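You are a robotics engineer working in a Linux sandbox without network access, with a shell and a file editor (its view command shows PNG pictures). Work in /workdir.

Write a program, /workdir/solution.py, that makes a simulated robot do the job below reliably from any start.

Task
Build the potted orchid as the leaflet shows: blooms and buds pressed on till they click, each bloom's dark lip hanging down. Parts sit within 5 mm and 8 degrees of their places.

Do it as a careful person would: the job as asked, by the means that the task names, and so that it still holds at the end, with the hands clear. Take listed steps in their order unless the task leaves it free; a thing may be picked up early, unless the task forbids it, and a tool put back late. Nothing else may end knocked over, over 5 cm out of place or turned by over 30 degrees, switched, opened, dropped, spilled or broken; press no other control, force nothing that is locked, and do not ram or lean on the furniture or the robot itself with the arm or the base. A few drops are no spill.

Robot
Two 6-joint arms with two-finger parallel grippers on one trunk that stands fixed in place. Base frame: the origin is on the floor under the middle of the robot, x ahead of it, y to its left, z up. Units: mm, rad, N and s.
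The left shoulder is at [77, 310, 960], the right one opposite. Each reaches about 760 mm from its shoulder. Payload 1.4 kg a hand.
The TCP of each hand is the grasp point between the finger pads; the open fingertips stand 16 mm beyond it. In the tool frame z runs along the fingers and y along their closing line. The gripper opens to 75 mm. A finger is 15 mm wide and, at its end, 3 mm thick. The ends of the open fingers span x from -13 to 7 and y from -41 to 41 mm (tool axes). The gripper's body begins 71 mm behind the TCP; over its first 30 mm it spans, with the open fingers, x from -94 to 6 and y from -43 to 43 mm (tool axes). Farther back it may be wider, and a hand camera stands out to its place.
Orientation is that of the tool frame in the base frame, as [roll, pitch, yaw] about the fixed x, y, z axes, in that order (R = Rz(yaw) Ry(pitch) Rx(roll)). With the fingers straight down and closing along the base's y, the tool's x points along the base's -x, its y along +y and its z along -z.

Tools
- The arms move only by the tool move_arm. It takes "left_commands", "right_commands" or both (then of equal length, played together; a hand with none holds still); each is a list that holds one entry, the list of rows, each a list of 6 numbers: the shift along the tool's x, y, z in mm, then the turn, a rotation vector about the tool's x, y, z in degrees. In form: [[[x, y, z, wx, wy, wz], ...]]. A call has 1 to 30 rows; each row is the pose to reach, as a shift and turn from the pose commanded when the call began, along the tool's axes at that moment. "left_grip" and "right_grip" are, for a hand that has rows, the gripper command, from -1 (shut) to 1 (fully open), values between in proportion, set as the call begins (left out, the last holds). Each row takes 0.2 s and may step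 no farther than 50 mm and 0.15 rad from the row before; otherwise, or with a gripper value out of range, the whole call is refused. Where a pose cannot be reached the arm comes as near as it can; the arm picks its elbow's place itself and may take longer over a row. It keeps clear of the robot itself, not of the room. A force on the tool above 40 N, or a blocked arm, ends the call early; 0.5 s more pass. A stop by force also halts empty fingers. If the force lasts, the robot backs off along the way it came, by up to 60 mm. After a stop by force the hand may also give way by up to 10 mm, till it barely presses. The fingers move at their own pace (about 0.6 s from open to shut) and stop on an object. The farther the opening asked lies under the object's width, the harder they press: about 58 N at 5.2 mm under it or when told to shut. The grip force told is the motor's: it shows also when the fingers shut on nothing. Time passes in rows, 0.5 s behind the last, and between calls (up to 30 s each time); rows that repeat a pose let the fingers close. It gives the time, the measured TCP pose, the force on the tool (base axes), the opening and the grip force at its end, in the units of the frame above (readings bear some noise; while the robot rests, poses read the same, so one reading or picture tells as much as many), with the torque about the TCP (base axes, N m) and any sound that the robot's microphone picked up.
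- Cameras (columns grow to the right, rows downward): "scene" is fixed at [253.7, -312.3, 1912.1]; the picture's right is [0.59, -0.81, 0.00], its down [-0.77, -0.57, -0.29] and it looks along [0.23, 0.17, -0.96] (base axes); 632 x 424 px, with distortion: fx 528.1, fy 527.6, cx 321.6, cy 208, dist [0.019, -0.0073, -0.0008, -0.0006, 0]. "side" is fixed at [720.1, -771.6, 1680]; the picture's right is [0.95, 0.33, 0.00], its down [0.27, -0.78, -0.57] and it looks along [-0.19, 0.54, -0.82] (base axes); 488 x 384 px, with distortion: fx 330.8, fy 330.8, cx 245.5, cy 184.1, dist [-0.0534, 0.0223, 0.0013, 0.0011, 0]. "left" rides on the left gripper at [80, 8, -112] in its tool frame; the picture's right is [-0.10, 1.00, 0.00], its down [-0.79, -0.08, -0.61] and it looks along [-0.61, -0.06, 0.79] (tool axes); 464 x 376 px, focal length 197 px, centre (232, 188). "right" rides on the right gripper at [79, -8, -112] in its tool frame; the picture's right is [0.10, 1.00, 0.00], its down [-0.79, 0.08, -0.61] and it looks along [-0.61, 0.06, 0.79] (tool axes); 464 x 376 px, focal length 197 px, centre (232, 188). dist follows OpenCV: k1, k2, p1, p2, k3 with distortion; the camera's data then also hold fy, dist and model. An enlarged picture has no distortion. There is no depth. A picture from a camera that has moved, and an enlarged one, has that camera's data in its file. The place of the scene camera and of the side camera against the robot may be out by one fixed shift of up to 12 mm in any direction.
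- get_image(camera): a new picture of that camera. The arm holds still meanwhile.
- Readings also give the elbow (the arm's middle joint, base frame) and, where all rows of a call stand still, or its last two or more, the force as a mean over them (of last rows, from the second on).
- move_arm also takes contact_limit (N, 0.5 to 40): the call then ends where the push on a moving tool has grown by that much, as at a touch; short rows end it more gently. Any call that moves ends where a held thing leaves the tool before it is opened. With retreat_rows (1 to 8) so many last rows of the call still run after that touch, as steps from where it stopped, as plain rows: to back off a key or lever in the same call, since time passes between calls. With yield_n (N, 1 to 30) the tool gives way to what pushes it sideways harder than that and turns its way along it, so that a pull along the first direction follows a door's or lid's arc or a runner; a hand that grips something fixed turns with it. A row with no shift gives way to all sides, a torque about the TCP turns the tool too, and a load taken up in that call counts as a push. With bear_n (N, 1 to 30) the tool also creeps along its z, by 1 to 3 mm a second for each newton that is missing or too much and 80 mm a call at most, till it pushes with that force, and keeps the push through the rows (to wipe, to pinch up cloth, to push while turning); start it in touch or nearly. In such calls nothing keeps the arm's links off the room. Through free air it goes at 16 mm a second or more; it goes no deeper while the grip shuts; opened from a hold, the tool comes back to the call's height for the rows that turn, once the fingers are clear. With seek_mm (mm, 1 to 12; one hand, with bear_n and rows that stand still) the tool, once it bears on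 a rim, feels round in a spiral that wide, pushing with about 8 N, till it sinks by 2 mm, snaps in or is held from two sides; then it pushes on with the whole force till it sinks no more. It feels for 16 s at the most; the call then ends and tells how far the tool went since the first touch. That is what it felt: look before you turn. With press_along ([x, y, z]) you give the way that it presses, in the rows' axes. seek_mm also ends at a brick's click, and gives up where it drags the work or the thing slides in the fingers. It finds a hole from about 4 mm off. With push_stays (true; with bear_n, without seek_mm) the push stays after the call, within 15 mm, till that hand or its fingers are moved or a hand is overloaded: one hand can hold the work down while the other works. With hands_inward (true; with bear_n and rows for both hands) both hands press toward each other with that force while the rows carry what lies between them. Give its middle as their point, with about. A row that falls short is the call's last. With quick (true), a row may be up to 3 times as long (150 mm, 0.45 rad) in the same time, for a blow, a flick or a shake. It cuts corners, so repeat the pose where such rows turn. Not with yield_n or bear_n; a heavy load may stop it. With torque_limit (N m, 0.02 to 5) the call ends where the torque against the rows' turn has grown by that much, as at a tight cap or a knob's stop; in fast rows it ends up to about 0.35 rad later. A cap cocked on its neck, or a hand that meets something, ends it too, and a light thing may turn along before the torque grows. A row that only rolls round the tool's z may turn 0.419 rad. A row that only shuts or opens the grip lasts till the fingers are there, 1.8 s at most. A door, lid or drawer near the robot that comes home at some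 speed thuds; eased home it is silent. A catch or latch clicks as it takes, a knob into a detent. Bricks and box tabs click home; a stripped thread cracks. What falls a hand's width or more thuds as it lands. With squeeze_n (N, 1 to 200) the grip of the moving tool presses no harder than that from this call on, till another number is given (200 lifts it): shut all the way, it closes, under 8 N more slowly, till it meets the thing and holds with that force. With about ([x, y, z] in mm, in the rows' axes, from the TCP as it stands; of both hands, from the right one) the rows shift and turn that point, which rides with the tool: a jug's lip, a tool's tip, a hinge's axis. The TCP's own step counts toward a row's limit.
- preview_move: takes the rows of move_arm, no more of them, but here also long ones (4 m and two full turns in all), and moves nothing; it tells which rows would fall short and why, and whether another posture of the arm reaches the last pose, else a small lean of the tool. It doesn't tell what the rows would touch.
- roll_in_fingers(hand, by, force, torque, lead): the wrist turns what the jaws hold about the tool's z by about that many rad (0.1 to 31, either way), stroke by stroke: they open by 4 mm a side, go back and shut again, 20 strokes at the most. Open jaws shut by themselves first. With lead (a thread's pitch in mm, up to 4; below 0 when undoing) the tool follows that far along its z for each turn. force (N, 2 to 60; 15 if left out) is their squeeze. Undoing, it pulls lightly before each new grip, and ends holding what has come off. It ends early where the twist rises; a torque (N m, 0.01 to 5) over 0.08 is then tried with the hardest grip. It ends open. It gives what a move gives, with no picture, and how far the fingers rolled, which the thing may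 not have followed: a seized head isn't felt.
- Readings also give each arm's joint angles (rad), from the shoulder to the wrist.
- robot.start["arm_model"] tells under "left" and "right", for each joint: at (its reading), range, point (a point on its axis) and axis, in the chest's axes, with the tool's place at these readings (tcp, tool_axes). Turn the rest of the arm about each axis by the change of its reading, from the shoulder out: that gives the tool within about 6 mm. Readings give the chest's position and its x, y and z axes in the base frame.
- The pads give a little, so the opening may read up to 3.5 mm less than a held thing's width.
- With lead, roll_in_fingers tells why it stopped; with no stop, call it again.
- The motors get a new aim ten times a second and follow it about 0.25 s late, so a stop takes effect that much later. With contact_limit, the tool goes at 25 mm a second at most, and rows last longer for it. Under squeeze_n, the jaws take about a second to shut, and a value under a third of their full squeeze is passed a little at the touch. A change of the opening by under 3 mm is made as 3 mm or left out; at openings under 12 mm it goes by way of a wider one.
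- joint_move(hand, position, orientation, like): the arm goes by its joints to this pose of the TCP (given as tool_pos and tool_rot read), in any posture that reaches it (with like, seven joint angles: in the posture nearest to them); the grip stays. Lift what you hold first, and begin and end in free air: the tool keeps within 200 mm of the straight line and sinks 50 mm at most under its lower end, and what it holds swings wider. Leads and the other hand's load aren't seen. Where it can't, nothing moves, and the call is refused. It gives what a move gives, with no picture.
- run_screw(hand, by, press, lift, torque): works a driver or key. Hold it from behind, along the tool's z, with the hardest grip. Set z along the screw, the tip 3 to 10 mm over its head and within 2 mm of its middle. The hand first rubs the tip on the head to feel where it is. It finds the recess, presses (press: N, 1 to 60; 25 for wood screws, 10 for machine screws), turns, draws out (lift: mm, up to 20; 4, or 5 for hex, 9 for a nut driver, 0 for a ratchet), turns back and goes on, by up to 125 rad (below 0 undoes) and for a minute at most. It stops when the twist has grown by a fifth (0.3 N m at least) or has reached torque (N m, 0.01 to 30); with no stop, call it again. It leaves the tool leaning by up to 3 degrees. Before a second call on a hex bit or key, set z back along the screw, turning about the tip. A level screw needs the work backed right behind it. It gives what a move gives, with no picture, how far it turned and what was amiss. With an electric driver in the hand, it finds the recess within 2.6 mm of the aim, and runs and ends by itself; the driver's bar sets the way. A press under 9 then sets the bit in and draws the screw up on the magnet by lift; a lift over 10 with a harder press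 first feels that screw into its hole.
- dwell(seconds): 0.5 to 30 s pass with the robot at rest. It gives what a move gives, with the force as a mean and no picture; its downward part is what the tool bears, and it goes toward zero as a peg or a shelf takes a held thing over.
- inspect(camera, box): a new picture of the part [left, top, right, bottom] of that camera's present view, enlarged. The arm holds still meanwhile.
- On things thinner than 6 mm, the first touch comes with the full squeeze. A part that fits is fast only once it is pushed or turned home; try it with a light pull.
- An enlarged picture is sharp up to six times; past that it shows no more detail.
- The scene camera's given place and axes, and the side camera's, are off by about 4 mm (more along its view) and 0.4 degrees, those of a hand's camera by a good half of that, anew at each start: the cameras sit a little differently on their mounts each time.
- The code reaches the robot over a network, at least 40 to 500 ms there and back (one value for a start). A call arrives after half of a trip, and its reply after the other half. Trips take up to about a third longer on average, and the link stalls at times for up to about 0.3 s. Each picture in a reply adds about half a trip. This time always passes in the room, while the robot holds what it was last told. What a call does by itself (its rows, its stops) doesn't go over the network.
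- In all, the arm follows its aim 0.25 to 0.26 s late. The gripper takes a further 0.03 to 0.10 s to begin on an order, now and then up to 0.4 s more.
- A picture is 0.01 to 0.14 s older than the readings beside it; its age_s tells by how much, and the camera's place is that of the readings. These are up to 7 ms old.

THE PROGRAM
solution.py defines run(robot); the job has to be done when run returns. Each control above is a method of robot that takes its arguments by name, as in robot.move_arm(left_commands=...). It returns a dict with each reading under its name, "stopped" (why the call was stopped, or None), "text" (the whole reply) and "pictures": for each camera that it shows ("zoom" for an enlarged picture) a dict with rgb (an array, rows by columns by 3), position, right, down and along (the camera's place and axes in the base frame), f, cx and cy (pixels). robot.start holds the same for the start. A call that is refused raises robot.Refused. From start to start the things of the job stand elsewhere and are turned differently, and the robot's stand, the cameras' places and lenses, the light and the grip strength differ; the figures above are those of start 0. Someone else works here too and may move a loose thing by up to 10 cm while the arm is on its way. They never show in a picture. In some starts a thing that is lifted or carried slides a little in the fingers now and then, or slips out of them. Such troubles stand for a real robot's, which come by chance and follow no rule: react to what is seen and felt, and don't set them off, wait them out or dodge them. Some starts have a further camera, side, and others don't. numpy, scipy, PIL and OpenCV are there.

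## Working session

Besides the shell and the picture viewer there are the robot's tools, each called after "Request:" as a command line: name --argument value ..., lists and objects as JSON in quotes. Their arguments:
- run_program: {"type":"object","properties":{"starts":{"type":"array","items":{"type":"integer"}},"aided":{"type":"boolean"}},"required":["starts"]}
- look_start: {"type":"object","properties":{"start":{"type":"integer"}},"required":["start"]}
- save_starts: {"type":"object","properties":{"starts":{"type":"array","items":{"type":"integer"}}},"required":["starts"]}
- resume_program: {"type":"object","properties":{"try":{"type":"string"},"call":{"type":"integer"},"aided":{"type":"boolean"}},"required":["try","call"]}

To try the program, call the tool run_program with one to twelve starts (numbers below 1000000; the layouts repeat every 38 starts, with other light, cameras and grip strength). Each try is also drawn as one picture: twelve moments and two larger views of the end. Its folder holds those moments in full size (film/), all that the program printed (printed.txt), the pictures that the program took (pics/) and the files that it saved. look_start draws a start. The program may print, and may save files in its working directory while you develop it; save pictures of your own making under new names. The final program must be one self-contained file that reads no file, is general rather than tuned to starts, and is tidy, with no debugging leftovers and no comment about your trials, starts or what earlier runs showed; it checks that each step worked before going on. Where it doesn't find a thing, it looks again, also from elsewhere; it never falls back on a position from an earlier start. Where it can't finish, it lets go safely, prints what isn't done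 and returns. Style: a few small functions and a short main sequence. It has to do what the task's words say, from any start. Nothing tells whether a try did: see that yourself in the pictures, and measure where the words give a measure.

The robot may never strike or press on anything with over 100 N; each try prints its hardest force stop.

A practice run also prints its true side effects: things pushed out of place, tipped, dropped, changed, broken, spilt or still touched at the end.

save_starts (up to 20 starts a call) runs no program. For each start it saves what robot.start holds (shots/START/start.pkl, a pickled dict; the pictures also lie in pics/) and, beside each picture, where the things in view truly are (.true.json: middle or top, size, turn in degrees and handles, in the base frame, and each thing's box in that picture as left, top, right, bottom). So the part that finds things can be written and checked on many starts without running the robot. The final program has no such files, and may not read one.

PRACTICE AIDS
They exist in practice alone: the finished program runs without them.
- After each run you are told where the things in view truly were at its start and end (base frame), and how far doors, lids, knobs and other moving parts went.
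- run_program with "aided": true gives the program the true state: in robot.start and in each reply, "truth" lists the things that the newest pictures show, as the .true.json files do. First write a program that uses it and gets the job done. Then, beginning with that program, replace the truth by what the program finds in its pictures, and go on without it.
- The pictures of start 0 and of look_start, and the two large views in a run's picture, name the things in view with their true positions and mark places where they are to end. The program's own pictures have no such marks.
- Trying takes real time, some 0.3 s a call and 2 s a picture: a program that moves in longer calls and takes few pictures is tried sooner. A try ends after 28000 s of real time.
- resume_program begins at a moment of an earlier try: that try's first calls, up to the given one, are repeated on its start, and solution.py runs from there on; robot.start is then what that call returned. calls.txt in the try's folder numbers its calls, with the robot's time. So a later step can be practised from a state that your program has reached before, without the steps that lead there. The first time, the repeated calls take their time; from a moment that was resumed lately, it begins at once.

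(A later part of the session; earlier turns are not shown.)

```bash
cd /workdir; cat dev/src/e_arm.py dev/src/f_space.py
```

```text
# ---------------------------------------------------------------- the arms

PLAY = np.array([[6.2, 5, 5, 9, 14, 11], [0, 2.1, 2.3, 8.5, 0, 0]]) / 1000  # how far friction leaves each joint behind, and more for each N m
SAG = np.array([[0, 2, 0, 0, 0, 0], [0, -0.6, -0.7, 0, 0, 0]]) / 1000  # how far each joint has to be aimed off, and more for each N m
LEVER = np.array([500, 500, 400, 250, 200, 100])  # mm of travel for each radian of a joint
STIFFNESS = np.array([80, 80, 80, 10, 10, 10]) * 1000.0  # N mm for each radian that a joint is held off its aim
FULL_WIDTH, LINK = 75.0, 44.0  # the fingers' widest opening, and the radius of the links


def finger_balls():
    """Balls (x, y, z, radius) that hold the finger whose inner face is at y = 0."""
    balls = []
    for z, r in (13.5, 2), (10, 2.2), (6, 2.5), (2, 2.8), (-3, 3), (-9, 3.4), (-16, 4.5), (-25, 6.5), (-36, 9), (-50, 12), (-62, 14):
        low, high, inner = (np.interp(-z, -FINGER[:, 0], FINGER[:, i]) for i in (1, 2, 3))
        n = int((high - low - 2 * r) / (1.7 * r)) + 2
        balls += [(x, inner + r - 0.3, z, r + max(-z - 12, 0) / 15) for x in np.linspace(low + r, high - r, n)]
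    return np.array(balls)


FINGER_BALLS = finger_balls()
BODY_BALLS = np.array([(x, y, -80, 11) for x in np.linspace(-85, -3, 7) for y in np.linspace(-35, 35, 6)]
                      + [(x, y, -96, 18) for x in np.linspace(-78, -10, 4) for y in (-30, 0, 30)]
                      + [(-44, 0, z, 38) for z in (-125, -150, -180)] + [(88, y, -122, 17) for y in (-8, 8)]
                      + [(x, 0, -126, 16) for x in (5, 32, 59)])


def hand_balls(widths):
    """For each opening, balls that hold the hand."""
    finger = FINGER_BALLS + np.multiply.outer(np.atleast_1d(widths), [[0, 0.5, 0, 0]])
    return np.concatenate([finger, finger * [1, -1, 1, 1], np.broadcast_to(BODY_BALLS, (len(finger), *BODY_BALLS.shape))], 1)


def carry(T, balls):
    """Balls moved by poses (n, 4, 4)."""
    points = apply(T, balls[..., :3])
    return np.concatenate([points, np.broadcast_to(balls[..., 3:], (*points.shape[:2], 1))], -1)


def between(A, B, share):
    """The pose that part of the way from A to B, on a straight line."""
    return A @ untwist(twist(inv(A) @ B) * share)


def pivoted(axis, degrees):
    """A turn about the middle of the pads, in the tool frame."""
    return shift(z=9) @ turn(axis, degrees) @ shift(z=-9)


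def thing_balls(model, T, radius=2.0):
    points = apply(T, model.skin(5))
    return np.c_[points, np.full(len(points), radius)]


class Trouble(Exception):
    """A step that didn't go as planned."""


class Arm:
    """One arm with its camera. Its poses and joint angles are the true ones, as far as they are calibrated."""

    def __init__(self, robot, side):
        self.robot, self.side = robot, side
        self.kin, self.nominal = Kinematics(robot.start, side), Kinematics(robot.start, side)
        self.offsets, self.backlash = np.zeros(6), 0.0
        self.trim, self.way = np.zeros(6), np.zeros(6)
        self.held, self.heard, self.adrift, self.setbacks, self.tried = None, "", False, [], []
        self.update(robot.start)
        self.goal, self.command = self.read, self.nominal.forward(self.read)
        self.mount = self.given_mount = inv(self.command) @ camera_of(robot.start["pictures"][side])

    def update(self, reply):
        self.angles = list(reply[self.side + "_joint angles"])
        T = self.nominal.forward(np.array(self.angles)[Kinematics.JOINTS])
        self.read = self.nominal.inverse(pose(T[:3, :3], reply[self.side + "_tool_pos"]))[0][0]
        self.width = reply[self.side + "_width"]
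        self.heard += "".join(line for line in reply["text"].splitlines() if "heard" in line)

    @property
    def q(self):
        return self.read + self.offsets + self.backlash * self.way * np.eye(6)[0]

    @property
    def T(self):
        return self.kin.forward(self.q)

    @property
    def aim(self):
        return self.kin.forward(self.goal + self.offsets)

    @property
    def eye(self):
        return self.T @ self.mount

    @property
    def load(self):
        return self.held and thing_balls(self.held.model, self.held.local)

    def joints(self, T):
        qs, margin = self.kin.inverse(T)
        if margin.min() < 0.005:
            raise Trouble(f"a place is beyond the {self.side} arm's reach")
        return qs if T.ndim == 3 else qs[0]

    def balls(self, qs, width=None, load=None):
        """Balls (n, k, 4) that hold the hand, the links and a load (balls in the tool frame)."""
        T, p, axes = self.kin.chain(qs)
        elbow = 0.82 * p[:, 2] + 0.18 * p[:, 3] + 0.2 * np.cross(p[:, 3] - p[:, 2], axes[:, 2])
        spans = ((p[:, 1], p[:, 2], (0.6, 0.8, 1)), (elbow, elbow + 28 * axes[:, 2], (-1, 1)), (elbow, p[:, 3], (0.2, 0.4, 0.6, 0.8, 1)),
                 (p[:, 3], p[:, 4], (0.5, 1)), (p[:, 4], p[:, 4] + 18 * axes[:, 4], (1,)))
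        links = np.stack([np.c_[a + (b - a) * share, np.full(len(T), LINK)] for a, b, shares in spans for share in shares], 1)
        hand = carry(T, hand_balls(self.width if width is None else width))
        return np.concatenate([hand, links] + ([] if load is None else [carry(T, load)]), 1)

    def send(self, poses, **options):
        """Command poses, in as many rows and calls as that takes."""
        rows = []
        for T in poses:
            last = rows[-1] if rows else self.command
            n = int(max(np.array(gap(last, T)) / (46, 8))) + 1
            rows += [between(last, T, (i + 1) / n) for i in range(n)]
        for chunk in np.array_split(np.array(rows), -(-len(rows) // 30)):
            steps = [(twist(inv(self.command) @ T) * np.repeat([1, 180 / np.pi], 3)).tolist() for T in chunk]
            reply = self.robot.move_arm(**{self.side + "_commands": [steps]}, **options)
            self.update(reply)
            self.command = chunk[-1]
            if reply["stopped"] or "out of reach" in reply["text"]:
                self.reset()
                raise Trouble(f"the {self.side} arm fell short: {reply['stopped'] or 'out of reach'}")

    def reset(self):
        """After a move that fell short, make the measured pose the commanded one."""
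        self.goal, self.command, self.way, self.adrift = self.read, self.nominal.forward(self.read), np.zeros(6), True
        position, orientation = self.command[:3, 3].tolist(), Rotation.from_matrix(self.command[:3, :3]).as_euler("xyz").tolist()
        with contextlib.suppress(self.robot.Refused):
            self.update(self.robot.joint_move(hand=self.side, position=position, orientation=orientation, like=self.angles))
            self.adrift = False

    def bearing(self, qs):
        """The torques (N m) that the arm's own weight puts on its joints."""
        T, p, axes = self.kin.chain(qs)
        masses = (1.2, (p[:, 1] + p[:, 2]) / 2, 1), (1.0, (p[:, 2] + p[:, 3]) / 2, 2), (0.6, p[:, 4], 3), (0.8, T[:, :3, 3] - 130 * T[:, :3, 2], 5)
        return sum(0.0098 * kg * np.sum(np.cross(at[:, None] - p, -Z) * axes, 2) * (np.arange(6) <= last) for kg, at, last in masses)

    def follow(self, path, learn=0.0, ahead=0.0):
        """Drive through joint angles, aiming past each by what friction holds back and by ahead; learn from where the arm ends."""
        if self.adrift:
            self.reset()
        aims, torques = [], self.bearing(path)
        plays, sags = PLAY[0] + PLAY[1] * np.abs(torques), SAG[0] + SAG[1] * torques + self.trim
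        for q, play, sag, more in zip(path - self.offsets, plays, sags, np.broadcast_to(ahead, path.shape)):
            way = np.where(np.abs(q - self.goal) > 2e-4, np.sign(q - self.goal), self.way)
            if not aims and (way != self.way).any():
                aims.append(self.goal + sag + play * way)
            self.way, self.goal = way, q
            aims.append(q + more + sag + play * way - self.backlash * way * np.eye(6)[0])
        self.send(self.nominal.chain(aims + aims[-1:])[0])
        self.trim = np.clip(self.trim + learn * (path[-1] - self.q), -0.015, 0.015)

    def line(self, A, B, step):
        """Joint angles that lead straight from one pose to another."""
        n = int(max(np.array(gap(A, B)) / (step, step / 2))) + 1
        return self.joints(np.array([between(A, B, (i + 1) / n) for i in range(n)]))

    def straight(self, T, step=4.0):
        self.follow(self.line(self.aim, T, step))

    def enter(self, T, way):
        """Go straight to a pose, and press on if the tool falls short along the way there."""
        self.straight(T, 3.5)
        for _ in range(2):
            short = (T[:3, 3] - self.T[:3, 3]) @ way
            if short > 1.3:
                self.straight(shift(*way * min(short, 4)) @ self.aim)

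    def back_off(self, mm):
        """Draw back along the fingers, as far as the joints allow."""
        qs, margin = self.kin.inverse(self.aim @ np.array([shift(z=-back) for back in np.linspace(0, mm, 7)]))
        self.follow(qs[:np.r_[margin[1:] > 0.005, False].argmin() + 1])

    def approach(self, T, back, tolerance, point, tries=4):
        """Come to a pose from a short way back, again and again until a point of the tool is that near across the way. Return the miss."""
        start, way = shift(*back) @ T, unit(back)
        path = self.line(start, T, 3.0)
        short = path[-1] - self.joints(start)
        path = path - np.outer(np.linspace(1, 0, len(path)), np.sign(short) * np.maximum(0.012 - np.abs(short), 0))
        for attempt in range(tries):
            self.follow(np.r_[self.line(self.aim, self.kin.forward(path[0]), 8.0), path], 0.7 if attempt < 2 else 0.4)
            miss = apply(self.T, point) - apply(T, point)
            miss = np.linalg.norm(miss - way * (miss @ way) * 0.7)
            if miss < tolerance:
                break
        return miss

    def relax(self):
        """Stop pressing, and stay where the tool is."""
        self.goal, self.way = self.read, np.zeros(6)
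        self.follow(self.q[None])

    def wiggle(self, T, way, radius, force=0.0):
        """Go to a pose while the wrist circles, which frees a held part that catches on the edge of its hole.

        A force is built up meanwhile, with which the part's origin presses on along that way; the circles grow with it.
        """
        i, (_, points, axes) = np.arange(1, 19), self.kin.chain(self.q)
        slopes = np.cross(axes[0], self.held.T[:3, 3] - points[0])
        levers = np.maximum(np.linalg.norm(np.cross(slopes[3:5], way), axis=1), 110)
        pushed = force * np.minimum(i / 8, 1)
        circle = (radius + 0.6 * pushed) * np.minimum(np.minimum(i, i[-1] - i) / 2.5, 1) * np.exp(2j * np.pi * i / 9)
        path = np.linspace(self.goal + self.offsets, self.joints(T), len(i) + 1)[1:]
        path[:, 3:5] += np.c_[circle.real, circle.imag] / levers
        self.follow(path, ahead=np.outer(pushed, slopes @ way / STIFFNESS))
        if force:
            self.relax()

    def grip(self, width, force=200):
        """Open or shut the fingers, pressing no harder than that."""
        options = {self.side + "_grip": float(np.clip(2 * width / FULL_WIDTH - 1, -1, 1)), "squeeze_n": force}
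        self.send([self.command], **options)
        for _ in range(6):
            before = self.width
            if width and abs(before - width) < 1.5:
                return
            self.send([self.command])
            if abs(self.width - before) < 0.3:
                return

    def slacken(self):
        """Keep hold, but as lightly as the fingers can."""
        for force in 4, 1:
            self.send([self.command] * 3, **{self.side + "_grip": -1, "squeeze_n": force})

    def take(self, thing):
        self.held = thing
        thing.attach(self)

    def let_go(self, opening, parent=None):
        self.held.attach(parent)
        self.held = None
        self.grip(opening)


# ---------------------------------------------------------------- keeping clear

ROBOT_BOXES = [((-300, -450, 0), (180, 450, 874)), ((-90, -50, 0), (20, 50, 1800)), ((-300, 500, 0), (215, 1000, 920)),
               ((0, 240, 0), (125, 360, 1010)), ((0, -360, 0), (125, -240, 1010))]
ROOM = 14.0  # mm kept free around an arm that travels
LINK_ROOM = 17.0  # mm more kept between a link and the things or the other arm
BALL_SIZES = np.array([3.5, 8, 12, 18, 38, LINK])


def box_distance(points, low, high):
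    out = np.maximum(np.asarray(low) - points, points - np.asarray(high))
    return np.linalg.norm(np.maximum(out, 0), axis=-1) + np.minimum(out.max(-1), 0)


def past_robot(eyes, point):
    """Whether the lines of sight from some places to a point miss the robot's stand."""
    rays = point + np.multiply.outer(np.linspace(0.1, 1, 12), eyes - point)
    return np.all([box_distance(rays, *corners).min(0) > 0 for corners in ROBOT_BOXES], 0)


def gap_to(tree, balls, enough):
    """The gap between each ball and some points, counted up to a limit."""
    gaps = np.full(balls.shape[:-1], float(enough))
    for group in balls[..., 3] < 10, balls[..., 3] >= 10:
        part = balls[group]
        gaps[group] = tree.query(part[:, :3], distance_upper_bound=part[:, 3].max(initial=0) + enough)[0] - part[:, 3]
    return np.minimum(gaps, enough)


class Space:
    """The table, the robot's stand, some things and perhaps the balls of another arm, none smaller than berth, as obstacles."""

    def __init__(self, table, things, balls=None, margin=0.0, berth=12.0):
        self.table, self.margin = table, margin
        self.stand, self.flat = [(np.eye(4), *corners) for corners in ROBOT_BOXES], [(np.eye(4), (*table[0], 0), (*table[1], TABLE))]
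        self.flat += [(inv(t.T), t.model.vertices.min(0), t.model.vertices.max(0)) for t in things if t.kind in FIXTURES]
        self.trees = [(cKDTree(np.concatenate([np.zeros((1, 3))] + [t.skin for t in things if t.kind not in FIXTURES + ("leaflet",)])), 0)]
        self.trees += [(cKDTree(t.skin), 15) for t in things if t.kind == "leaflet"]
        if balls is not None:
            sizes = np.maximum(BALL_SIZES[np.searchsorted(BALL_SIZES, balls[:, 3])], berth)
            self.trees += [(cKDTree(balls[sizes == size, :3]), size) for size in set(sizes)]

    def clearance(self, balls, enough=25.0, furniture=True):
        """For sets of balls (n, k, 4), the least gap of each to the obstacles, counted up to a limit."""
        links, balls = balls[..., 3:] == LINK, balls + [0, 0, 0, self.margin]
        wide = balls + [0, 0, 0, LINK_ROOM]
        guarded = np.where(links, wide, balls)
        gaps = np.min([gap_to(tree, wide if thick == LINK else guarded, enough + thick) - thick for tree, thick in self.trees], 0)
        low, back = balls[..., 2] - balls[..., 3] < TABLE + 30 + enough, balls[..., 0] - balls[..., 3] < 215 + enough
        for boxes, near, spare in ((self.flat, low, 0), (self.stand, back, self.margin + 8)) if furniture else ():
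            for T, *corners in boxes:
                gaps[near] = np.minimum(gaps[near], box_distance(apply(T, balls[near, :3]), *corners) - balls[near, 3] + spare)
        return gaps.min(1)

    def room(self, arm, poses, width, load=None, enough=ROOM):
        """For tool poses: the clearance of the arm, or a number far below zero where it can't reach."""
        qs, margin = arm.kin.inverse(poses)
        gaps = np.full(len(qs), -99.0)
        reached = np.flatnonzero(margin > 0.045)
        for part in np.array_split(reached, len(reached) // 400 + 1) if len(reached) else ():
            gaps[part] = self.clearance(arm.balls(qs[part], np.broadcast_to(width, len(qs))[part], load), enough)
        return gaps


def travel(a, b):
    return np.linalg.norm((a - b) * LEVER, axis=-1)


def waypoints(arm, ends, n=500):
    """Joint angles to try on the way: behind and above its ends at first, then farther and farther afield."""
    rng = np.random.default_rng(0)
    near = [shift(z=up) @ T @ shift(z=-back) for up, back in ((0, 50), (50, 0), (70, 70), (0, 120), (150, 0)) for T in arm.kin.chain(ends)[0]]
    qs, margin = arm.kin.inverse(np.array(near))
    mixed = ends[0] + rng.uniform(-0.3, 1.3, (n, 6)).clip(0, 1) * (ends[1] - ends[0])
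    spread = np.linspace(0.2, 0.7, n)[:, None]
    far = (mixed + spread * (rng.normal(size=(n, 6)) - np.eye(6)[1])).clip(*(arm.kin.range + [0.08, -0.08]).T)
    return np.r_[qs[margin > 0.06], far]


def way_out(arm, space, q):
    """Joint angles that lead in a straight line from q to where the arm has room, without coming nearer to anything."""
    T, options = arm.kin.forward(q), []
    for i, way in enumerate(unit([-T[:3, 2], Z, Z - T[:3, 2], *(side * T[:3, a] for a in (0, 1) for side in (1, -1))])):
        poses = np.array([shift(*way * mm) @ T for mm in range(0, 100, 6)])
        room = space.room(arm, poses, arm.width, arm.load)
        room[np.maximum.accumulate(np.maximum.accumulate(room) - room) > 1.5] = -FAR
        options.append((room.max() - room.argmax() / 8 - i / 3, poses[:room.argmax() + 1]))
        if room.max() >= ROOM and not i:
            break
    return arm.kin.inverse(max(options, key=lambda option: option[0])[1])[0]


def find_route(arm, space, start, goal, overhang):
    """Joint angles between which the arm can travel in straight joint moves, or None. A tree of ways grows from either end.

    What the hand carries keeps over the table, but for that overhang.
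    """
    ends, load = np.array([start, goal]), arm.load
    at_ends = space.clearance(arm.balls(ends, load=load))

    def inland(qs):
        return inside(space.table, arm.kin.chain(qs)[0][:, :3, 3]) if arm.held else np.zeros(len(qs))

    shore = min(*inland(ends), 80) - overhang

    def advance(a, b):
        """b if the way there is free, else a place short of the obstacle."""
        qs = np.linspace(a, b, int(travel(a, b) / np.clip(at_ends.min() + space.margin, 5, 12)) + 2)
        need = np.minimum(ROOM, (at_ends - 1.5 + 0.15 * travel(qs[:, None], ends)).min(1))
        for i in range(0, len(qs), 16):
            part = np.s_[i:i + 16]
            blocked = (space.clearance(arm.balls(qs[part], load=load), ROOM) < need[part]) | (inland(qs[part]) < shore)
            if blocked.any():
                return qs[max(i + blocked.argmax() - 4, 0)]
        return b

    def extend(tree, target):
        way = min(tree, key=lambda way: travel(way[-1], target))
        tree.append(way + [advance(way[-1], target)])
        return tree[-1]

    def shorten(route):
        k = next(k for k in range(len(route) - 1, 0, -1) if k == 1 or advance(route[0], route[k]) is route[k])
        return [route[0]] + (shorten(route[k:]) if k < len(route) - 1 else [route[k]])

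    if advance(start, goal) is goal:
        return ends
    trees = [[start]], [[goal]]
    for i, target in enumerate(waypoints(arm, ends) if at_ends.min() + space.margin > -8 else ()):
        one = extend(trees[i % 2], target)
        two = extend(trees[1 - i % 2], one[-1])
        if two[-1] is one[-1]:
            route = (one + two[-2::-1])[::1 - 2 * (i % 2)]
            for _ in range(2):
                route = shorten([q for a, b in zip(route, route[1:]) for q in np.linspace(a, b, 3, endpoint=False)] + route[-1:])[::-1]
            return np.array(route)
    return None


def paced(route, step=42.0):
    """Joint angles along a route that start and end gently and slow down at its corners."""
    rows = []
    for a, b in zip(route, route[1:]):
        t = np.linspace(0, 1, int(travel(a, b) / step) + 3)[1:]
        rows.append(a + np.outer(0.3 * t + 0.7 * t * t * (3 - 2 * t), b - a))
    return np.concatenate(rows)
```

```bash
cd /workdir; cat dev/src/h_plan.py
```

```text
# ---------------------------------------------------------------- where the parts belong

class Seat:
    """A part's pose in the part that takes it. It goes in by depth against that part's z; the hand may leave it short by slack."""

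    def __init__(self, kind, base, T, depth, slack):
        self.kind, self.base, self.T, self.depth, self.slack = kind, base, T, depth, slack
        self.variants = np.array([T @ turn(Z, roll) for roll in range(0, 360, 20 if kind == "bud" else 360)])

    def offset(self, thing, base):
        """How far a thing is out of this seat: across (mm), along (mm) and in angle (degrees)."""
        T = inv(base.T) @ thing.T
        miss = T[:3, 3] - self.T[:3, 3]
        return np.hypot(*miss[:2]), miss[2], angle(T[:3, 2], Z) if self.kind == "bud" else gap(T, self.T)[1]


def leaflet_steps():
    """The seats in the leaflet's order: long leaves, short leaves, then each spike with its blooms and its bud."""
    seats = [Seat(kind, "pot", turn(Z, heading) @ shift(out, 0, SOIL - LEAF_DEPTH), LEAF_DEPTH, 2)
             for kind, heading, out in (("long leaf", 90, 34), ("long leaf", -90, 34), ("short leaf", 0, 28), ("short leaf", 180, 28))]
    for spike, y in ("tall spike", 14), ("short spike", -14):
        seats.append(Seat(spike, "pot", frame(-X, -Y, (0, y, SOIL - SPIKE_DEPTH)), SPIKE_DEPTH, 2))
        seats += [Seat("bloom" if root else "bud", spike, shift(x, y, COLLAR), PEG_TIP - COLLAR, 4.2) for x, y, root in PEGS[spike]]
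    return seats


LEAF_DEPTH, SPIKE_DEPTH = 22.0, 35.0
SEATS = leaflet_steps()


def finished_plant(T):
    """The pot at T and all parts as they will sit in it."""
    parts = [Thing("pot", T)]
    for seat in SEATS:
        parts.append(Thing(seat.kind, seat.T, next(part for part in parts if part.kind == seat.base)))
    return parts


# ---------------------------------------------------------------- choosing grasps and places

BACK_OFF = 40.0  # mm from which the fingers come straight to a grasp
LIFT = 35.0 * Z
HOVER = 20.0  # mm short of its hole at which a part is first looked at
PINCH_ROOM = 18.0  # mm by which the fingers open wider than what they pinch
WEAK = 2.6  # the cost from which a grasp will do for carrying, but not for pushing a part home
DIRECT, RELAYED = "direct", "relayed"
DETOUR = 1.6  # the cost of laying a thing down on its way
AWKWARD = 5.0  # the cost from which two hands are too cramped to work at one peg
EDGE_ROOM = 60.0  # mm kept between the table's edge and a thing that is laid down
POT_ROOM = 14.0  # mm kept free beside the pot's way
SHOVE = 40.0  # mm by which the pot may push the rack ahead of it, on a table that stands far off


def grip_sites(kind):
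    """Where the fingers can hold a thing: middle, closing direction, width, and how much less it is liked."""
    if kind == "bloom":
        return [((0, 0, 13.5), (np.cos(a), np.sin(a), 0), 44.5, 0) for a in np.radians(range(0, 180, 10))]
    if kind == "bud":
        rolled = [(np.sin(a), np.cos(a), 0) for a in np.radians([0, 15, -15, 30, -30])]
        return ([((0, 0, z), y, width, cost + abs(y[0])) for y in rolled for z, width, cost in ((17, 15.4, 0), (7, 10, 0.3))]
                + [((0, 0, 13.5), Z, 27, WEAK + 1)])
    if "leaf" in kind:
        rib, normal, half = BLADES[kind]
        return ([((x, 0, z), Y, 14, -x / 8) for x in (0, -2, -3.5) for z in (33, 30, 27)] + [((0, 0, z), X, 5, 0.3) for z in (31, 28)]
                + [((-2, 0, 33), (-0.4 * roll, 1, roll), 14 + 11 * abs(roll), WEAK + abs(roll)) for roll in (0.25, -0.25, 0.45, -0.45)]
                + [(rib[i], Y + normal[i] * roll, 2 * half[i], WEAK + 5 * abs(roll)) for i, roll in ((5, 0), (6, 0), (7, 0), (6, 0.2), (6, -0.2))]
                + [(rib[i] + Y * side * (half[i] - 8), normal[i], 6, WEAK + i / 20) for i in (3, 5, 7) for side in (1, -1)])
    stem, sites = STEMS[kind], [((0, 39, 0), X, 10, 0.5)]
    for i in range(8, 130, 8):
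        across = np.cross(unit(stem[i + 1] - stem[i - 1]), Z)
        sites += [(stem[i], across * np.cos(a) + Z * np.sin(a), 6, abs(i - 45) / 60 + abs(a)) for a in np.radians([0, 20, -20, 40, -40])]
    return sites + [((x, y, 2), (np.cos(a), np.sin(a), 0), 9.5, np.hypot(x, y) / 150 if np.hypot(x, y) < 170 else WEAK)
                    for x, y, _ in PEGS[kind] for a in np.radians(range(0, 180, 15))]


def far_grasps(kind):
    """Tool poses, widths and costs that hold a bloom short of its middle, for one that lies at the end of an arm's reach."""
    return [(turn(Z, heading) @ shift(-short, 0, 13.5) @ turn(Y, 180 - tilt) @ shift(-1.5, 0, -11.5), 44.5 - short / 3, WEAK + short / 4)
            for heading in range(0, 360, 8) for tilt in (51, 54, 57) for short in (2, 6, 10) if kind == "bloom"]


def between_pads(points, spare=1.5):
    """The opening at which the fingers meet some points (tool frame), if they come a little off."""
    x, y, z = points.T
    low, high, inner = (np.interp(spare - z, -FINGER[:, 0], FINGER[:, i]) for i in (1, 2, 3))
    return 2 * (np.abs(y) - inner)[(z < FINGER[0, 0] + spare) & (x > low - spare) & (x < high + spare)].max(initial=0)


class Grasps:
    """Tool poses in a thing's frame that hold it, with the fingers' width, their opening before and after, and a cost."""

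    def __init__(self, kind):
        rows = [(frame(y, X if abs(y[0]) < 0.9 else Z, c) @ turn(Z, a) @ turn(X, flip) @ shift(-1.5, 0, -depth), w, cost + (depth - 7) / 15)
                for c, y, w, cost in grip_sites(kind) for a in range(0, 360, 6) for flip in (90, -90) for depth in (11.5, 7, 9.5)[:2 + (kind == "bud")]]
        T, width, cost = (np.array(v) for v in zip(*rows, *far_grasps(kind)))
        tree, keep = cKDTree(MODELS[kind].skin(1.2)), np.flatnonzero((np.abs(T[:, 2, 2]) > 0.45) | (kind not in STEMS))
        for back, wider, least in (0, 1, -0.6), (0, 15, 2.5), (12, 15, 2.5), (25, 15, 2.5):
            parts = np.array_split(keep, len(keep) // 1000 + 1)
            keep = np.concatenate([k[gap_to(tree, carry(T[k] @ shift(z=-back), hand_balls(width[k] + wider)), 3).min(1) > least] for k in parts])
        if "leaf" in kind:
            on_blade = np.array([between_pads(apply(inv(T[k]), tree.data)) - width[k] if cost[k] < WEAK else 0 for k in keep])
            cost[keep] += np.maximum(on_blade - 0.8, 0) / 2.5
            keep = keep[on_blade < 3.5]
        self.T, self.width, self.cost = T[keep], width[keep], cost[keep]
        self.opening, self.release = self.width + 15, np.maximum(self.width + 9, 14)
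        if kind == "bloom":
            self.cost += np.arccos(-self.T[:, 2, 2].clip(-1, 1))
        if kind == "bud":
            self.cost += np.maximum(-self.T[:, 2, 2] - 0.5, 0)

    def likeness(self, k):
        """For each grasp, how like one of them it is (0 to 1)."""
        return np.maximum(1 - np.linalg.norm((self.T - self.T[k]) * [1, 1, 1, 0.04], axis=(1, 2)), 0)


grasps_of = functools.lru_cache(None)(Grasps)


class Station:
    """Poses, any of which will do, at which a hand takes or leaves a thing; the way out from there, and the obstacles.

    pinches tells for each arm how its partner could pinch the thing home meanwhile: costs and the room that the partner takes.
    """

    def __init__(self, poses, away, space, firm=False, pinches=None):
        self.poses, self.away, self.space, self.firm, self.pinches = np.reshape(poses, (-1, 4, 4)), away, space, firm, pinches
        self.known = {}

    def crowding(self, arm, poses, openings):
        """For tool poses there: a cost for lack of room, infinite where the hand can't come and go."""
        keys = [(arm, T.tobytes(), opening) for T, opening in zip(poses, openings)]
        new = [i for i, key in enumerate(keys) if key not in self.known]
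        if new:
            self.known.update(zip([keys[i] for i in new], self.measure(arm, poses[new], openings[new])))
        return np.array([self.known[key] for key in keys])

    def measure(self, arm, poses, openings):
        cost = self.partnering(arm, poses, openings) if self.pinches else np.zeros(len(poses))
        left = np.flatnonzero(np.isfinite(cost))
        for out, back, least in (0, 0, -2.6), (0, BACK_OFF, 4), (1, 0, 2), (0, 4, 0), (0, 18, 1.5), (0.5, 0, 1):
            if len(left) and (self.away.any() or not out):
                room = self.space.room(arm, shift(*out * self.away) @ poses[left] @ shift(z=-back), openings[left], enough=least + 4)
                cost[left] += np.where(room > least, (least + 4 - room) / 8, np.inf)
                left = left[room > least]
        for pivot in (-12, -7, 7, 12) if self.firm and len(left) else ():
            room = self.space.room(arm, poses[left] @ pivoted(Y, pivot), openings[left], enough=0)
            cost[left] += np.clip(-1 - room, 0, 4) * 20 / pivot ** 2
        return cost

    def partnering(self, arm, poses, openings):
        balls, cost = arm.balls(arm.kin.inverse(poses)[0], openings - 10), np.full(len(poses), np.inf)
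        for effort, partner in self.pinches[arm]:
            left = np.flatnonzero(cost > effort / 3)
            left = left[partner.clearance(balls[left, :2 * len(FINGER_BALLS):3], 2, False) > 1.5]
            room = partner.clearance(balls[left], 6, False)
            cost[left] = np.minimum(cost[left], np.where(room > 1.5, effort / 3 + (6 - room) / 8, np.inf))
        return cost


def swept(cell, arm, P, opening):
    """An arm that comes straight to a tool pose, as an obstacle."""
    qs = arm.joints(P @ np.array([shift(z=-back) for back in (0, BACK_OFF / 2, BACK_OFF)]))
    return Space(cell.table, [], np.concatenate(arm.balls(qs, opening)), berth=0)


def seat_station(cell, seat, plant):
    """Where a hand leaves a part in its seat, on a plant built so far; on a peg, if it can be, with room for the other hand to pinch."""
    base, short, space, pinches = next(part for part in plant if part.kind == seat.base), seat.slack / 2, Space(cell.table, plant), {}
    if seat.base != "pot":
        poses, cost = clear_pinches(cell.table, seat.kind, base.T @ seat.T, plant)
        for arm in cell.arms:
            costs = rank_pinches(arm, seat.kind, poses, cost, space, 100)
            pinches[cell.other(arm)] = [(costs[k], swept(cell, arm, poses[k], pinch_opening(seat.kind))) for k in some_of(costs / 2, 20, cell.rng)]
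    for partners in pinches, None:
        station = Station(base.T @ shift(z=short) @ seat.variants, base.T[:3, 2] * (seat.depth - short + HOVER), space, True, partners)
        if not partners or easiest(cell.arms, seat.kind, goal=station) < AWKWARD:
            return station


def strain(arm, poses):
    """For tool poses: a cost for being near the end of the arm's reach, infinite beyond, or near where it had a setback."""
    qs, margin = arm.kin.inverse(poses)
    cost = 6 * np.maximum(0.3 - margin, 0) + sum(1.5 * np.maximum(1 - travel(qs, q) / 300, 0) for q in arm.setbacks)
    return np.where(margin > 0.05, cost, np.inf).reshape(poses.shape[:-2])


def rank(arm, cost, stops, wanted=1):
    """Costs of options that each take the hand to some stops (station, tool poses, openings), the cheapest few at least."""
    cost = cost + sum(strain(arm, poses) for _, poses, _ in stops)
    order, total = np.argsort(cost, kind="stable")[:np.isfinite(cost).sum()], np.full(len(cost), np.inf)
    for i in range(0, len(order), 100):
        part = order[i:i + 100]
        if (total < cost[part[0]] + 0.4).sum() >= wanted:
            break
        total[part] = cost[part]
        for station, poses, openings in stops:
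            part = part[np.isfinite(total[part])]
            total[part] += station.crowding(arm, poses[part], np.broadcast_to(openings, len(cost))[part])
    return total


def rank_grasps(arm, kind, start=None, goal=None, wanted=1):
    """For each grasp, the cost of taking a thing at one station and of leaving it at another; either may be left out."""
    grasps, n = grasps_of(kind), len(goal.poses) if goal else 1
    k = np.tile(np.arange(len(grasps.T)), n)
    stops = [(goal, (goal.poses[:, None] @ grasps.T).reshape(-1, 4, 4), grasps.release[k])] if goal else []
    stops += [(start, start.poses @ grasps.T[k], grasps.opening[k])] if start else []
    cost = np.where((grasps.cost >= WEAK) & bool(goal and goal.firm), np.inf, grasps.cost)
    cost += sum(0.8 * grasps.likeness(i) for tried, i in arm.tried if tried == kind)
    return rank(arm, cost[k], stops, wanted).reshape(n, -1).min(0)


def cheapest(arms, costs):
    """Cost, arm and number of the best option, given a function that tells an arm's costs."""
    options = [(np.r_[costs(arm), np.inf], arm) for arm in arms]
    return min(((cost.min(), arm, cost.argmin()) for cost, arm in options), key=lambda option: option[0])


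def easiest(arms, kind, start=None, goal=None):
    return min(rank_grasps(arm, kind, start, goal).min() for arm in arms)


def some_of(costs, n, rng):
    """The numbers of up to n finite costs, mostly of the cheapest."""
    return np.argsort(costs + rng.exponential(0.7, len(costs)))[:min(n, np.isfinite(costs).sum())]


def beside_hand(cell, kind, local, width, costs):
    """The costs of grasps, with more for coming near a hand that holds the thing at local, and then opens and draws back."""
    grasps, k, total = grasps_of(kind), some_of(costs, 250, cell.rng), np.full(len(costs), np.inf)
    giver = carry(np.array([shift(z=-back) for back in (0, 0, 15, 30)]), hand_balls(width + np.array([0, 15, 15, 15])))
    space = Space(cell.table, [], giver.reshape(-1, 4), berth=0)
    total[k] = costs[k] + 1 + (local @ grasps.T[k])[:, 2, 2]
    for back in 0, 20, 40:
        k = k[np.isfinite(total[k])]
        room = space.clearance(carry(local @ grasps.T[k] @ shift(z=-back), hand_balls(grasps.opening[k])), 12, False)
        total[k] += np.where(room > 3, (12 - room) / 12, np.inf)
    return total


def rank_relays(cell, arm, kind, start, goal):
    """For some grasps, the cost of taking a thing at one station and of handing it over for the other hand to leave at another."""
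    grasps, first = grasps_of(kind), rank_grasps(arm, kind, start, wanted=400)
    second, total = rank_grasps(cell.other(arm), kind, goal=goal, wanted=100), np.full(len(first), np.inf)
    for k in some_of(first / 3, 30, cell.rng):
        total[k] = first[k] / 2 + beside_hand(cell, kind, inv(grasps.T[k]), grasps.width[k], second).min()
    return total


def best_grasp(cell, thing, goal, arms=None, relayed=False):
    start, ranking = Station(thing.T, LIFT * thing.loose, cell.space(without=[thing])), functools.partial(rank_relays, cell) if relayed else rank_grasps
    return cheapest(arms or cell.arms, lambda arm: ranking(arm, thing.kind, start, goal))


def find_meeting(cell, giver, goal):
    """A tool pose in mid-air at which the other hand can take over what a hand holds, and its grasp, which suits a goal."""
    thing, taker, space, grasps = giver.held, cell.other(giver), cell.space(), grasps_of(giver.held.kind)
    costs = beside_hand(cell, thing.kind, thing.local, giver.width, rank_grasps(taker, thing.kind, goal=goal, wanted=300))
    ks, poses = some_of(2 * costs, 25, cell.rng), np.tile(np.eye(4), (12000, 1, 1))
    poses[:, :3, :3] = Rotation.random(len(poses), cell.rng).as_matrix()
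    poses[:, :3, 3] = cell.rng.uniform((cell.table[0, 0] + 80, -300, TABLE + 80), (600, 300, TABLE + 400), (len(poses), 3))
    poses = poses[np.isfinite(strain(giver, poses))]
    cost = costs[ks] + (strain(giver, poses) + poses[:, 2, 3] / 300)[:, None] + strain(taker, poses[:, None] @ thing.local @ grasps.T[ks])
    best = np.argsort(cost.min(1, initial=np.inf))[:400]
    for i in best[space.room(giver, poses[best], giver.width, giver.load, 25) >= 25]:
        if np.isfinite(cost[i]).any():
            k, backs = ks[cost[i].argmin()], np.array([shift(z=-back) for back in (0, 40, 80)])
            coming, giving = poses[i] @ thing.local @ grasps.T[k] @ backs, Space(cell.table, [], giver.balls(giver.joints(poses[i]))[0], berth=0)
            if min(space.room(giver, poses[i] @ backs, giver.width).min(), space.room(taker, coming, grasps.opening[k]).min(),
                   4 * giving.room(taker, coming, grasps.opening[k]).min()) > 11:
                return poses[i], k
    raise Trouble(f"the hands can't pass a {thing.kind} on")


def resting_places(cell, thing, up, shunned=np.zeros((0, 3))):
    """Poses in which a thing could be laid down that way up, clear of all else and of some shunned points; not on a board's edge."""
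    flat = ("leaflet", "pad") if thing.kind in STEMS else ("leaflet", "pad", "board")
    tree = cKDTree(np.concatenate([t.skin for t in cell.things if t is not thing and t.kind not in flat] + [shunned])[:, :2])
    paper = cKDTree(cell.all("leaflet")[0].skin)
    rng, low, high = cell.rng, cell.table[0] + EDGE_ROOM, (700, cell.table[1, 1] - EDGE_ROOM)
    poses = np.array([shift(*rng.uniform(low, high), 0) @ level(up, rng.uniform(0, 360)) @ shift(*-thing.model.middle) for _ in range(8000)])
    points = apply(poses, thing.model.skin(9))
    points[..., 2] += TABLE - points[..., 2].min()
    free, feet = inside(cell.table, points).min(1) > EDGE_ROOM, points[:, points[0, :, 2] < TABLE + 10]
    if thing.kind not in STEMS:
        free &= (ground(cell.things, feet, 7) == ground(cell.things, feet, -7)).all(1)
    free[free] = tree.query(points[free][..., :2], distance_upper_bound=20)[0].min(1) > 18
    free[free] = paper.query(points[free], distance_upper_bound=50)[0].min(1) > 45
    return np.array([settle(thing.kind, T, cell.things) for T in poses[free][:2500]]).reshape(-1, 4, 4)


def handiness(places, kind, costs, rng):
    """For resting poses of one tilt: how well some arms get there with the grasps that have a finite cost for them (0: not at all)."""
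    grasps, total = grasps_of(kind), np.zeros(len(places))
    for arm in costs if len(places) else ():
        which = np.flatnonzero(np.isfinite(costs[arm]))
        balls = carry(places[0] @ grasps.T[which], hand_balls(grasps.opening[which]))
        which = which[(balls[..., 2] - balls[..., 3]).min(1, initial=FAR) > apply(places[0], MODELS[kind].vertices)[:, 2].min() - 2]
        if len(which):
            which = which[some_of(costs[arm][which], 70, rng)]
            total += np.exp(-costs[arm][which] - 2 * strain(arm, places[:, None] @ grasps.T[which])).sum(1)
    return total


def find_stopover(cell, thing, goal, shunned=np.zeros((0, 3)), future=()):
    """A station to lay a thing down at, and the cost of going on to a goal by way of it. future: parts to come.

    If there is none to go on from, it is one where the thing is easy to take: for an arm that suits the goal or, if that arm
    is no use where it lies now, for the other one, which can hand it over; or else for any.
    """
    kind, now, later = thing.kind, cell.space(without=[thing]), cell.space(without=[thing], more=future)
    start, places = Station(thing.T, LIFT, now), {}
    onward, anyhow = {arm: rank_grasps(arm, kind, goal=goal, wanted=300) for arm in cell.arms}, dict.fromkeys(cell.arms, grasps_of(kind).cost)
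    suited = [arm for arm in cell.arms if np.isfinite(onward[arm]).any()]
    relayed = kind not in FLOWERS and not future and any(easiest([arm], kind, start) < np.inf for arm in suited)
    nearer = {cell.other(arm) if relayed else arm: anyhow[arm] for arm in suited}
    for aim, takers in (goal, onward), (None, nearer), (None, anyhow):
        for up in dict.fromkeys([tuple(LAID[kind]), tuple(min(RESTS[kind], key=lambda up: angle(up, thing.T[2, :3])))]):
            if up not in places:
                poses = resting_places(cell, thing, up, np.concatenate([shunned] + [part.skin for part in future]))
                places[up] = poses, handiness(poses, kind, {arm: rank_grasps(arm, kind, start, wanted=300) for arm in cell.arms}, cell.rng)
            poses, there = places[up]
            score, options = np.minimum(there, 0.3) * np.sqrt(handiness(poses, kind, takers, cell.rng)), []
            for T in poses[some_of(np.where(score > 0, -4 * np.log(score + 1e-30), np.inf), 30, cell.rng)]:
                if len(options) < 4:
                    stopover = Station(T, LIFT, now)
                    cost = easiest(takers, kind, Station(T, LIFT, later), aim) + easiest(cell.arms, kind, start, stopover) / 2
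                    options += [(cost + max(1 - inside(cell.table, T[:3, 3]) / 130, 0), stopover)] if cost < np.inf else []
            if options:
                cost, stopover = min(options, key=lambda option: option[0])
                return cost if aim else 20.0 if takers is nearer else 40.0, stopover
    return np.inf, None


def choose_way(cell, things, goal, detour):
    """One of some things, rather a left one, and its way to a goal: direct, relayed by the other hand, or over a stopover."""
    def best():
        return min(options, key=lambda option: option[0] - option[1].middle[1] / 300)

    kind, options = things[0].kind, [(best_grasp(cell, thing, goal)[0], thing, DIRECT) for thing in things]
    fair = easiest(cell.arms, kind, goal=goal) + detour + 0.5
    if best()[0] > fair:
        options += [(best_grasp(cell, thing, goal, relayed=True)[0], thing, RELAYED) for thing in things if kind not in FLOWERS]
    for thing in sorted(things, key=lambda thing: best_grasp(cell, thing, None)[0] - thing.middle[1] / 300)[:3] if best()[0] > fair else ():
        cost, stopover = find_stopover(cell, thing, goal)
        options.insert(0, (cost + detour, thing, stopover))
        if best()[0] < fair + 2:
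            break
    if best()[0] >= 20:
        options += [(best_grasp(cell, thing, goal, relayed=True)[0], thing, RELAYED) for thing in things if kind in FLOWERS]
    return best()[1:]


def hook_poses(cell, thing):
    """Poses of a leaf with its tang just behind a thing and its blade over it, pointing about toward the nearer arm."""
    over = frame(Z, cell.nearer(thing.middle).kin.points[0] - thing.middle, (*thing.middle[:2], thing.skin[:, 2].min() + 4))
    return np.array([over @ turn(Z, aside) @ shift(-thing.model.radius - 6) for aside in (0, 15, -15, 30, -30)])


def longest_stroke(cell, arm, hooks):
    """The ends of the longest way that a held leaf can be drawn along its blade, from one of some poses."""
    strokes, space = hooks[:, None] @ np.array([shift(x) for x in range(0, 81, 10)]), cell.space()
    lengths = [np.r_[space.room(arm, stroke @ inv(arm.held.local), arm.width) > 2, False].argmin() for stroke in strokes]
    if max(lengths) < 3:
        raise Trouble("there is no room to rake")
    return strokes[np.argmax(lengths), [0, max(lengths) - 1]]


def find_spare_place(cell, arm):
    """A resting pose for what a hand holds, however it holds it."""
    thing, space, options = arm.held, cell.space(), []
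    for up in RESTS[thing.kind]:
        places = resting_places(cell, thing, up)
        poses = shift(z=LIFT[2]) @ places @ inv(thing.local)
        room = space.room(arm, poses, arm.width + 20, enough=LIFT[2])
        cost = strain(arm, poses) - room / 8 + angle(up, LAID[thing.kind]) / 30 + np.maximum(places[:, 0, 3] - 550, 0) / 100
        cost -= np.minimum(inside(cell.table, places[:, :3, 3]), 120) / 60
        options += [(c, T) for c, T in zip(cost[room > 5], places[room > 5])]
    if not options:
        raise Trouble(f"there is no room to lay down a {thing.kind}")
    return min(options, key=lambda option: option[0])[1]


@functools.lru_cache(None)
def pinch_poses(kind):
    """Tool poses, in the frame of a bloom or bud on its peg, with a finger before it and one behind the peg; their costs and span."""
    top = MODELS[kind].vertices[:, 2].max() + 2
    rows = [(shift(z=top / 2 - 3.5) @ turn(Z, heading) @ turn(X, 90 + tilt) @ turn(Z, roll) @ shift(z=tilt / 20 - 11) @ turn(Z, flip) @ shift(-1.5),
             tilt / 12 + abs(roll) / 10) for heading in range(0, 360, 5) for tilt in (0, 7, 14) for roll in (0, -7, 7) for flip in (0, 180)]
    return *(np.array(v) for v in zip(*rows)), top + 7


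def pinch_opening(kind):
    return pinch_poses(kind)[2] + PINCH_ROOM


def clear_pinches(table, kind, T, rest):
    """The pinches of a part seated at T that keep the hand off the rest of the plant, and their costs."""
    poses, cost, span = pinch_poses(kind)
    poses, space = T @ poses, Space(table, rest)
    keep = np.flatnonzero(poses[:, 2, 2] < 0.2)
    for wider, back, least in (3, 0, -1), (PINCH_ROOM, 0, 1.5), (PINCH_ROOM, 16, 1.5), (PINCH_ROOM, 32, 2):
        keep = keep[space.clearance(carry(poses[keep] @ shift(z=-back), hand_balls(span + wider)), 3, False) > least] if len(keep) else keep
    return poses[keep], cost[keep]


def rank_pinches(arm, kind, poses, cost, space, wanted=1):
    return rank(arm, cost, [(Station(poses, 0 * Z, space), poses, pinch_opening(kind))], wanted)


def pot_path(start, end):
    """Poses on the pot's way to its place; the last stretch goes straight toward the robot."""
    before = shift(np.clip(start[0, 3] - end[0, 3], 0, 25)) @ end
    legs = [(A, B, int(max(np.array(gap(A, B)) / (5, 3))) + 1) for A, B in ((start, before), (before, end))]
    return np.array([between(A, B, (i + 1) / n) for A, B, n in legs for i in range(n)])


def pot_track(start, end):
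    """Points that the pot's sides sweep over on its way."""
    sides = [apply(turn(Z, a), box([50.5], np.linspace(-50.5, 50.5, 15), [0])) for a in range(0, 360, 90)]
    return apply(pot_path(start, end), np.concatenate(sides)).reshape(-1, 3)


def in_track(thing, track):
    return cKDTree(track[:, :2]).query(apply(thing.T, thing.model.skin(5))[:, :2], distance_upper_bound=POT_ROOM)[0].min() < POT_ROOM


def clear_grasps(table, kind, T, rest):
    """The firm grasps of a part seated at T that keep the hand off the rest of the plant, and their costs."""
    grasps, space = grasps_of(kind), Space(table, rest)
    room = [space.clearance(carry(T @ grasps.T @ shift(z=-back), hand_balls(grasps.release)), 5, False) for back in (0, BACK_OFF)]
    keep = (np.min(room, 0) > 1) & (grasps.cost < WEAK)
    return T @ grasps.T[keep], grasps.cost[keep]


def unpaired(cell, T):
    """For the pot at T, a cost for the outermost pegs, at which one hand has to hold the bud while the other pinches it."""
    plant, cost = finished_plant(T), 0
    for i, seat in enumerate(SEATS):
        if seat.kind == "bud":
            station = seat_station(cell, seat, plant[:i + 1])
            cost += np.interp(easiest(cell.arms, "bud", goal=station), (1, AWKWARD), (0, 0.1)) if station.pinches else 0.15
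    return cost


def choose_pot_place(cell):
    """Where the pot can be dragged to so that the arms reach every leaf and pinch every peg, with few things in the way."""
    plant, fixtures = finished_plant(shift(z=TABLE)), [t for t in cell.things if t.kind in FIXTURES]
    needs = [(clear_pinches if part.kind in FLOWERS else clear_grasps)(cell.table, part.kind, part.T, plant[:i])
             for i, part in enumerate(plant) if i and part.kind not in STEMS]
    near = [t for t in cell.things if t.loose and np.linalg.norm(t.middle - cell.pot.middle) < 400 + t.model.radius]
    shoved = [Thing(t.kind, shift(-SHOVE * (t.kind == "rack")) @ t.T) for t in fixtures]

    def blocked(start, end, by=fixtures):
        return (ground(by, pot_track(start, end), 5) > TABLE).any()

    def margin(arm, poses):
        return np.minimum(arm.kin.inverse(poses)[1], arm.kin.inverse(poses @ shift(z=-BACK_OFF))[1] + 0.03)

    def merit(T):
        if blocked(cell.pot.T, T, shoved):
            return -9
        y, off_centre, track = T[1, 3], abs(T[1, 0] - np.sin(np.arctan2(T[1, 3], T[0, 3]))), pot_track(cell.pot.T, T)
        reach = min(max((margin(arm, shift(4, 0, -TABLE) @ T @ turn(Z, off) @ poses) - 0.03 * cost).max() for arm in cell.arms)
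                    for poses, cost in needs for off in (-2.5, 2.5))
        effort = sum(0.02 + 0.04 * (t.kind in STEMS) for t in near if in_track(t, track)) + abs(y - cell.pot.T[1, 3]) / 8e3 + off_centre / 4
        effort += 0.12 * blocked(cell.pot.T, T) + np.interp(y, (-75, -30, 0), (0, 0.05, 0.15))
        return np.interp(reach, (-1, 0.1, 0.18), (-4, 0.1, 0.18)) - effort

    places, checked = [], []
    for y, yaw in itertools.product(range(-185, 126, 10), range(-20, 6, 5)):
        row = (shift(x, y, TABLE) @ turn(Z, yaw) for x in max(cell.table[0, 0] + 172, 430) + np.arange(0, 80, 4))
        for T in itertools.islice((T for T in row if not blocked(T, T)), 1):
            places += [shift(x) @ T for x in (-SHOVE, 0, 20, 40) if x >= 0 or T[0, 3] > 500]
    for value, T in sorted(((merit(T), T) for T in places), key=lambda option: -option[0]):
        if len(checked) > 11 or any(best > value - 0.01 for best, _ in checked):
            break
        if not any(np.less(gap(T, U), (15, 3)).all() for _, U in checked):
            checked.append((value - unpaired(cell, T), T))
    return max(checked, key=lambda option: option[0])[1]
```

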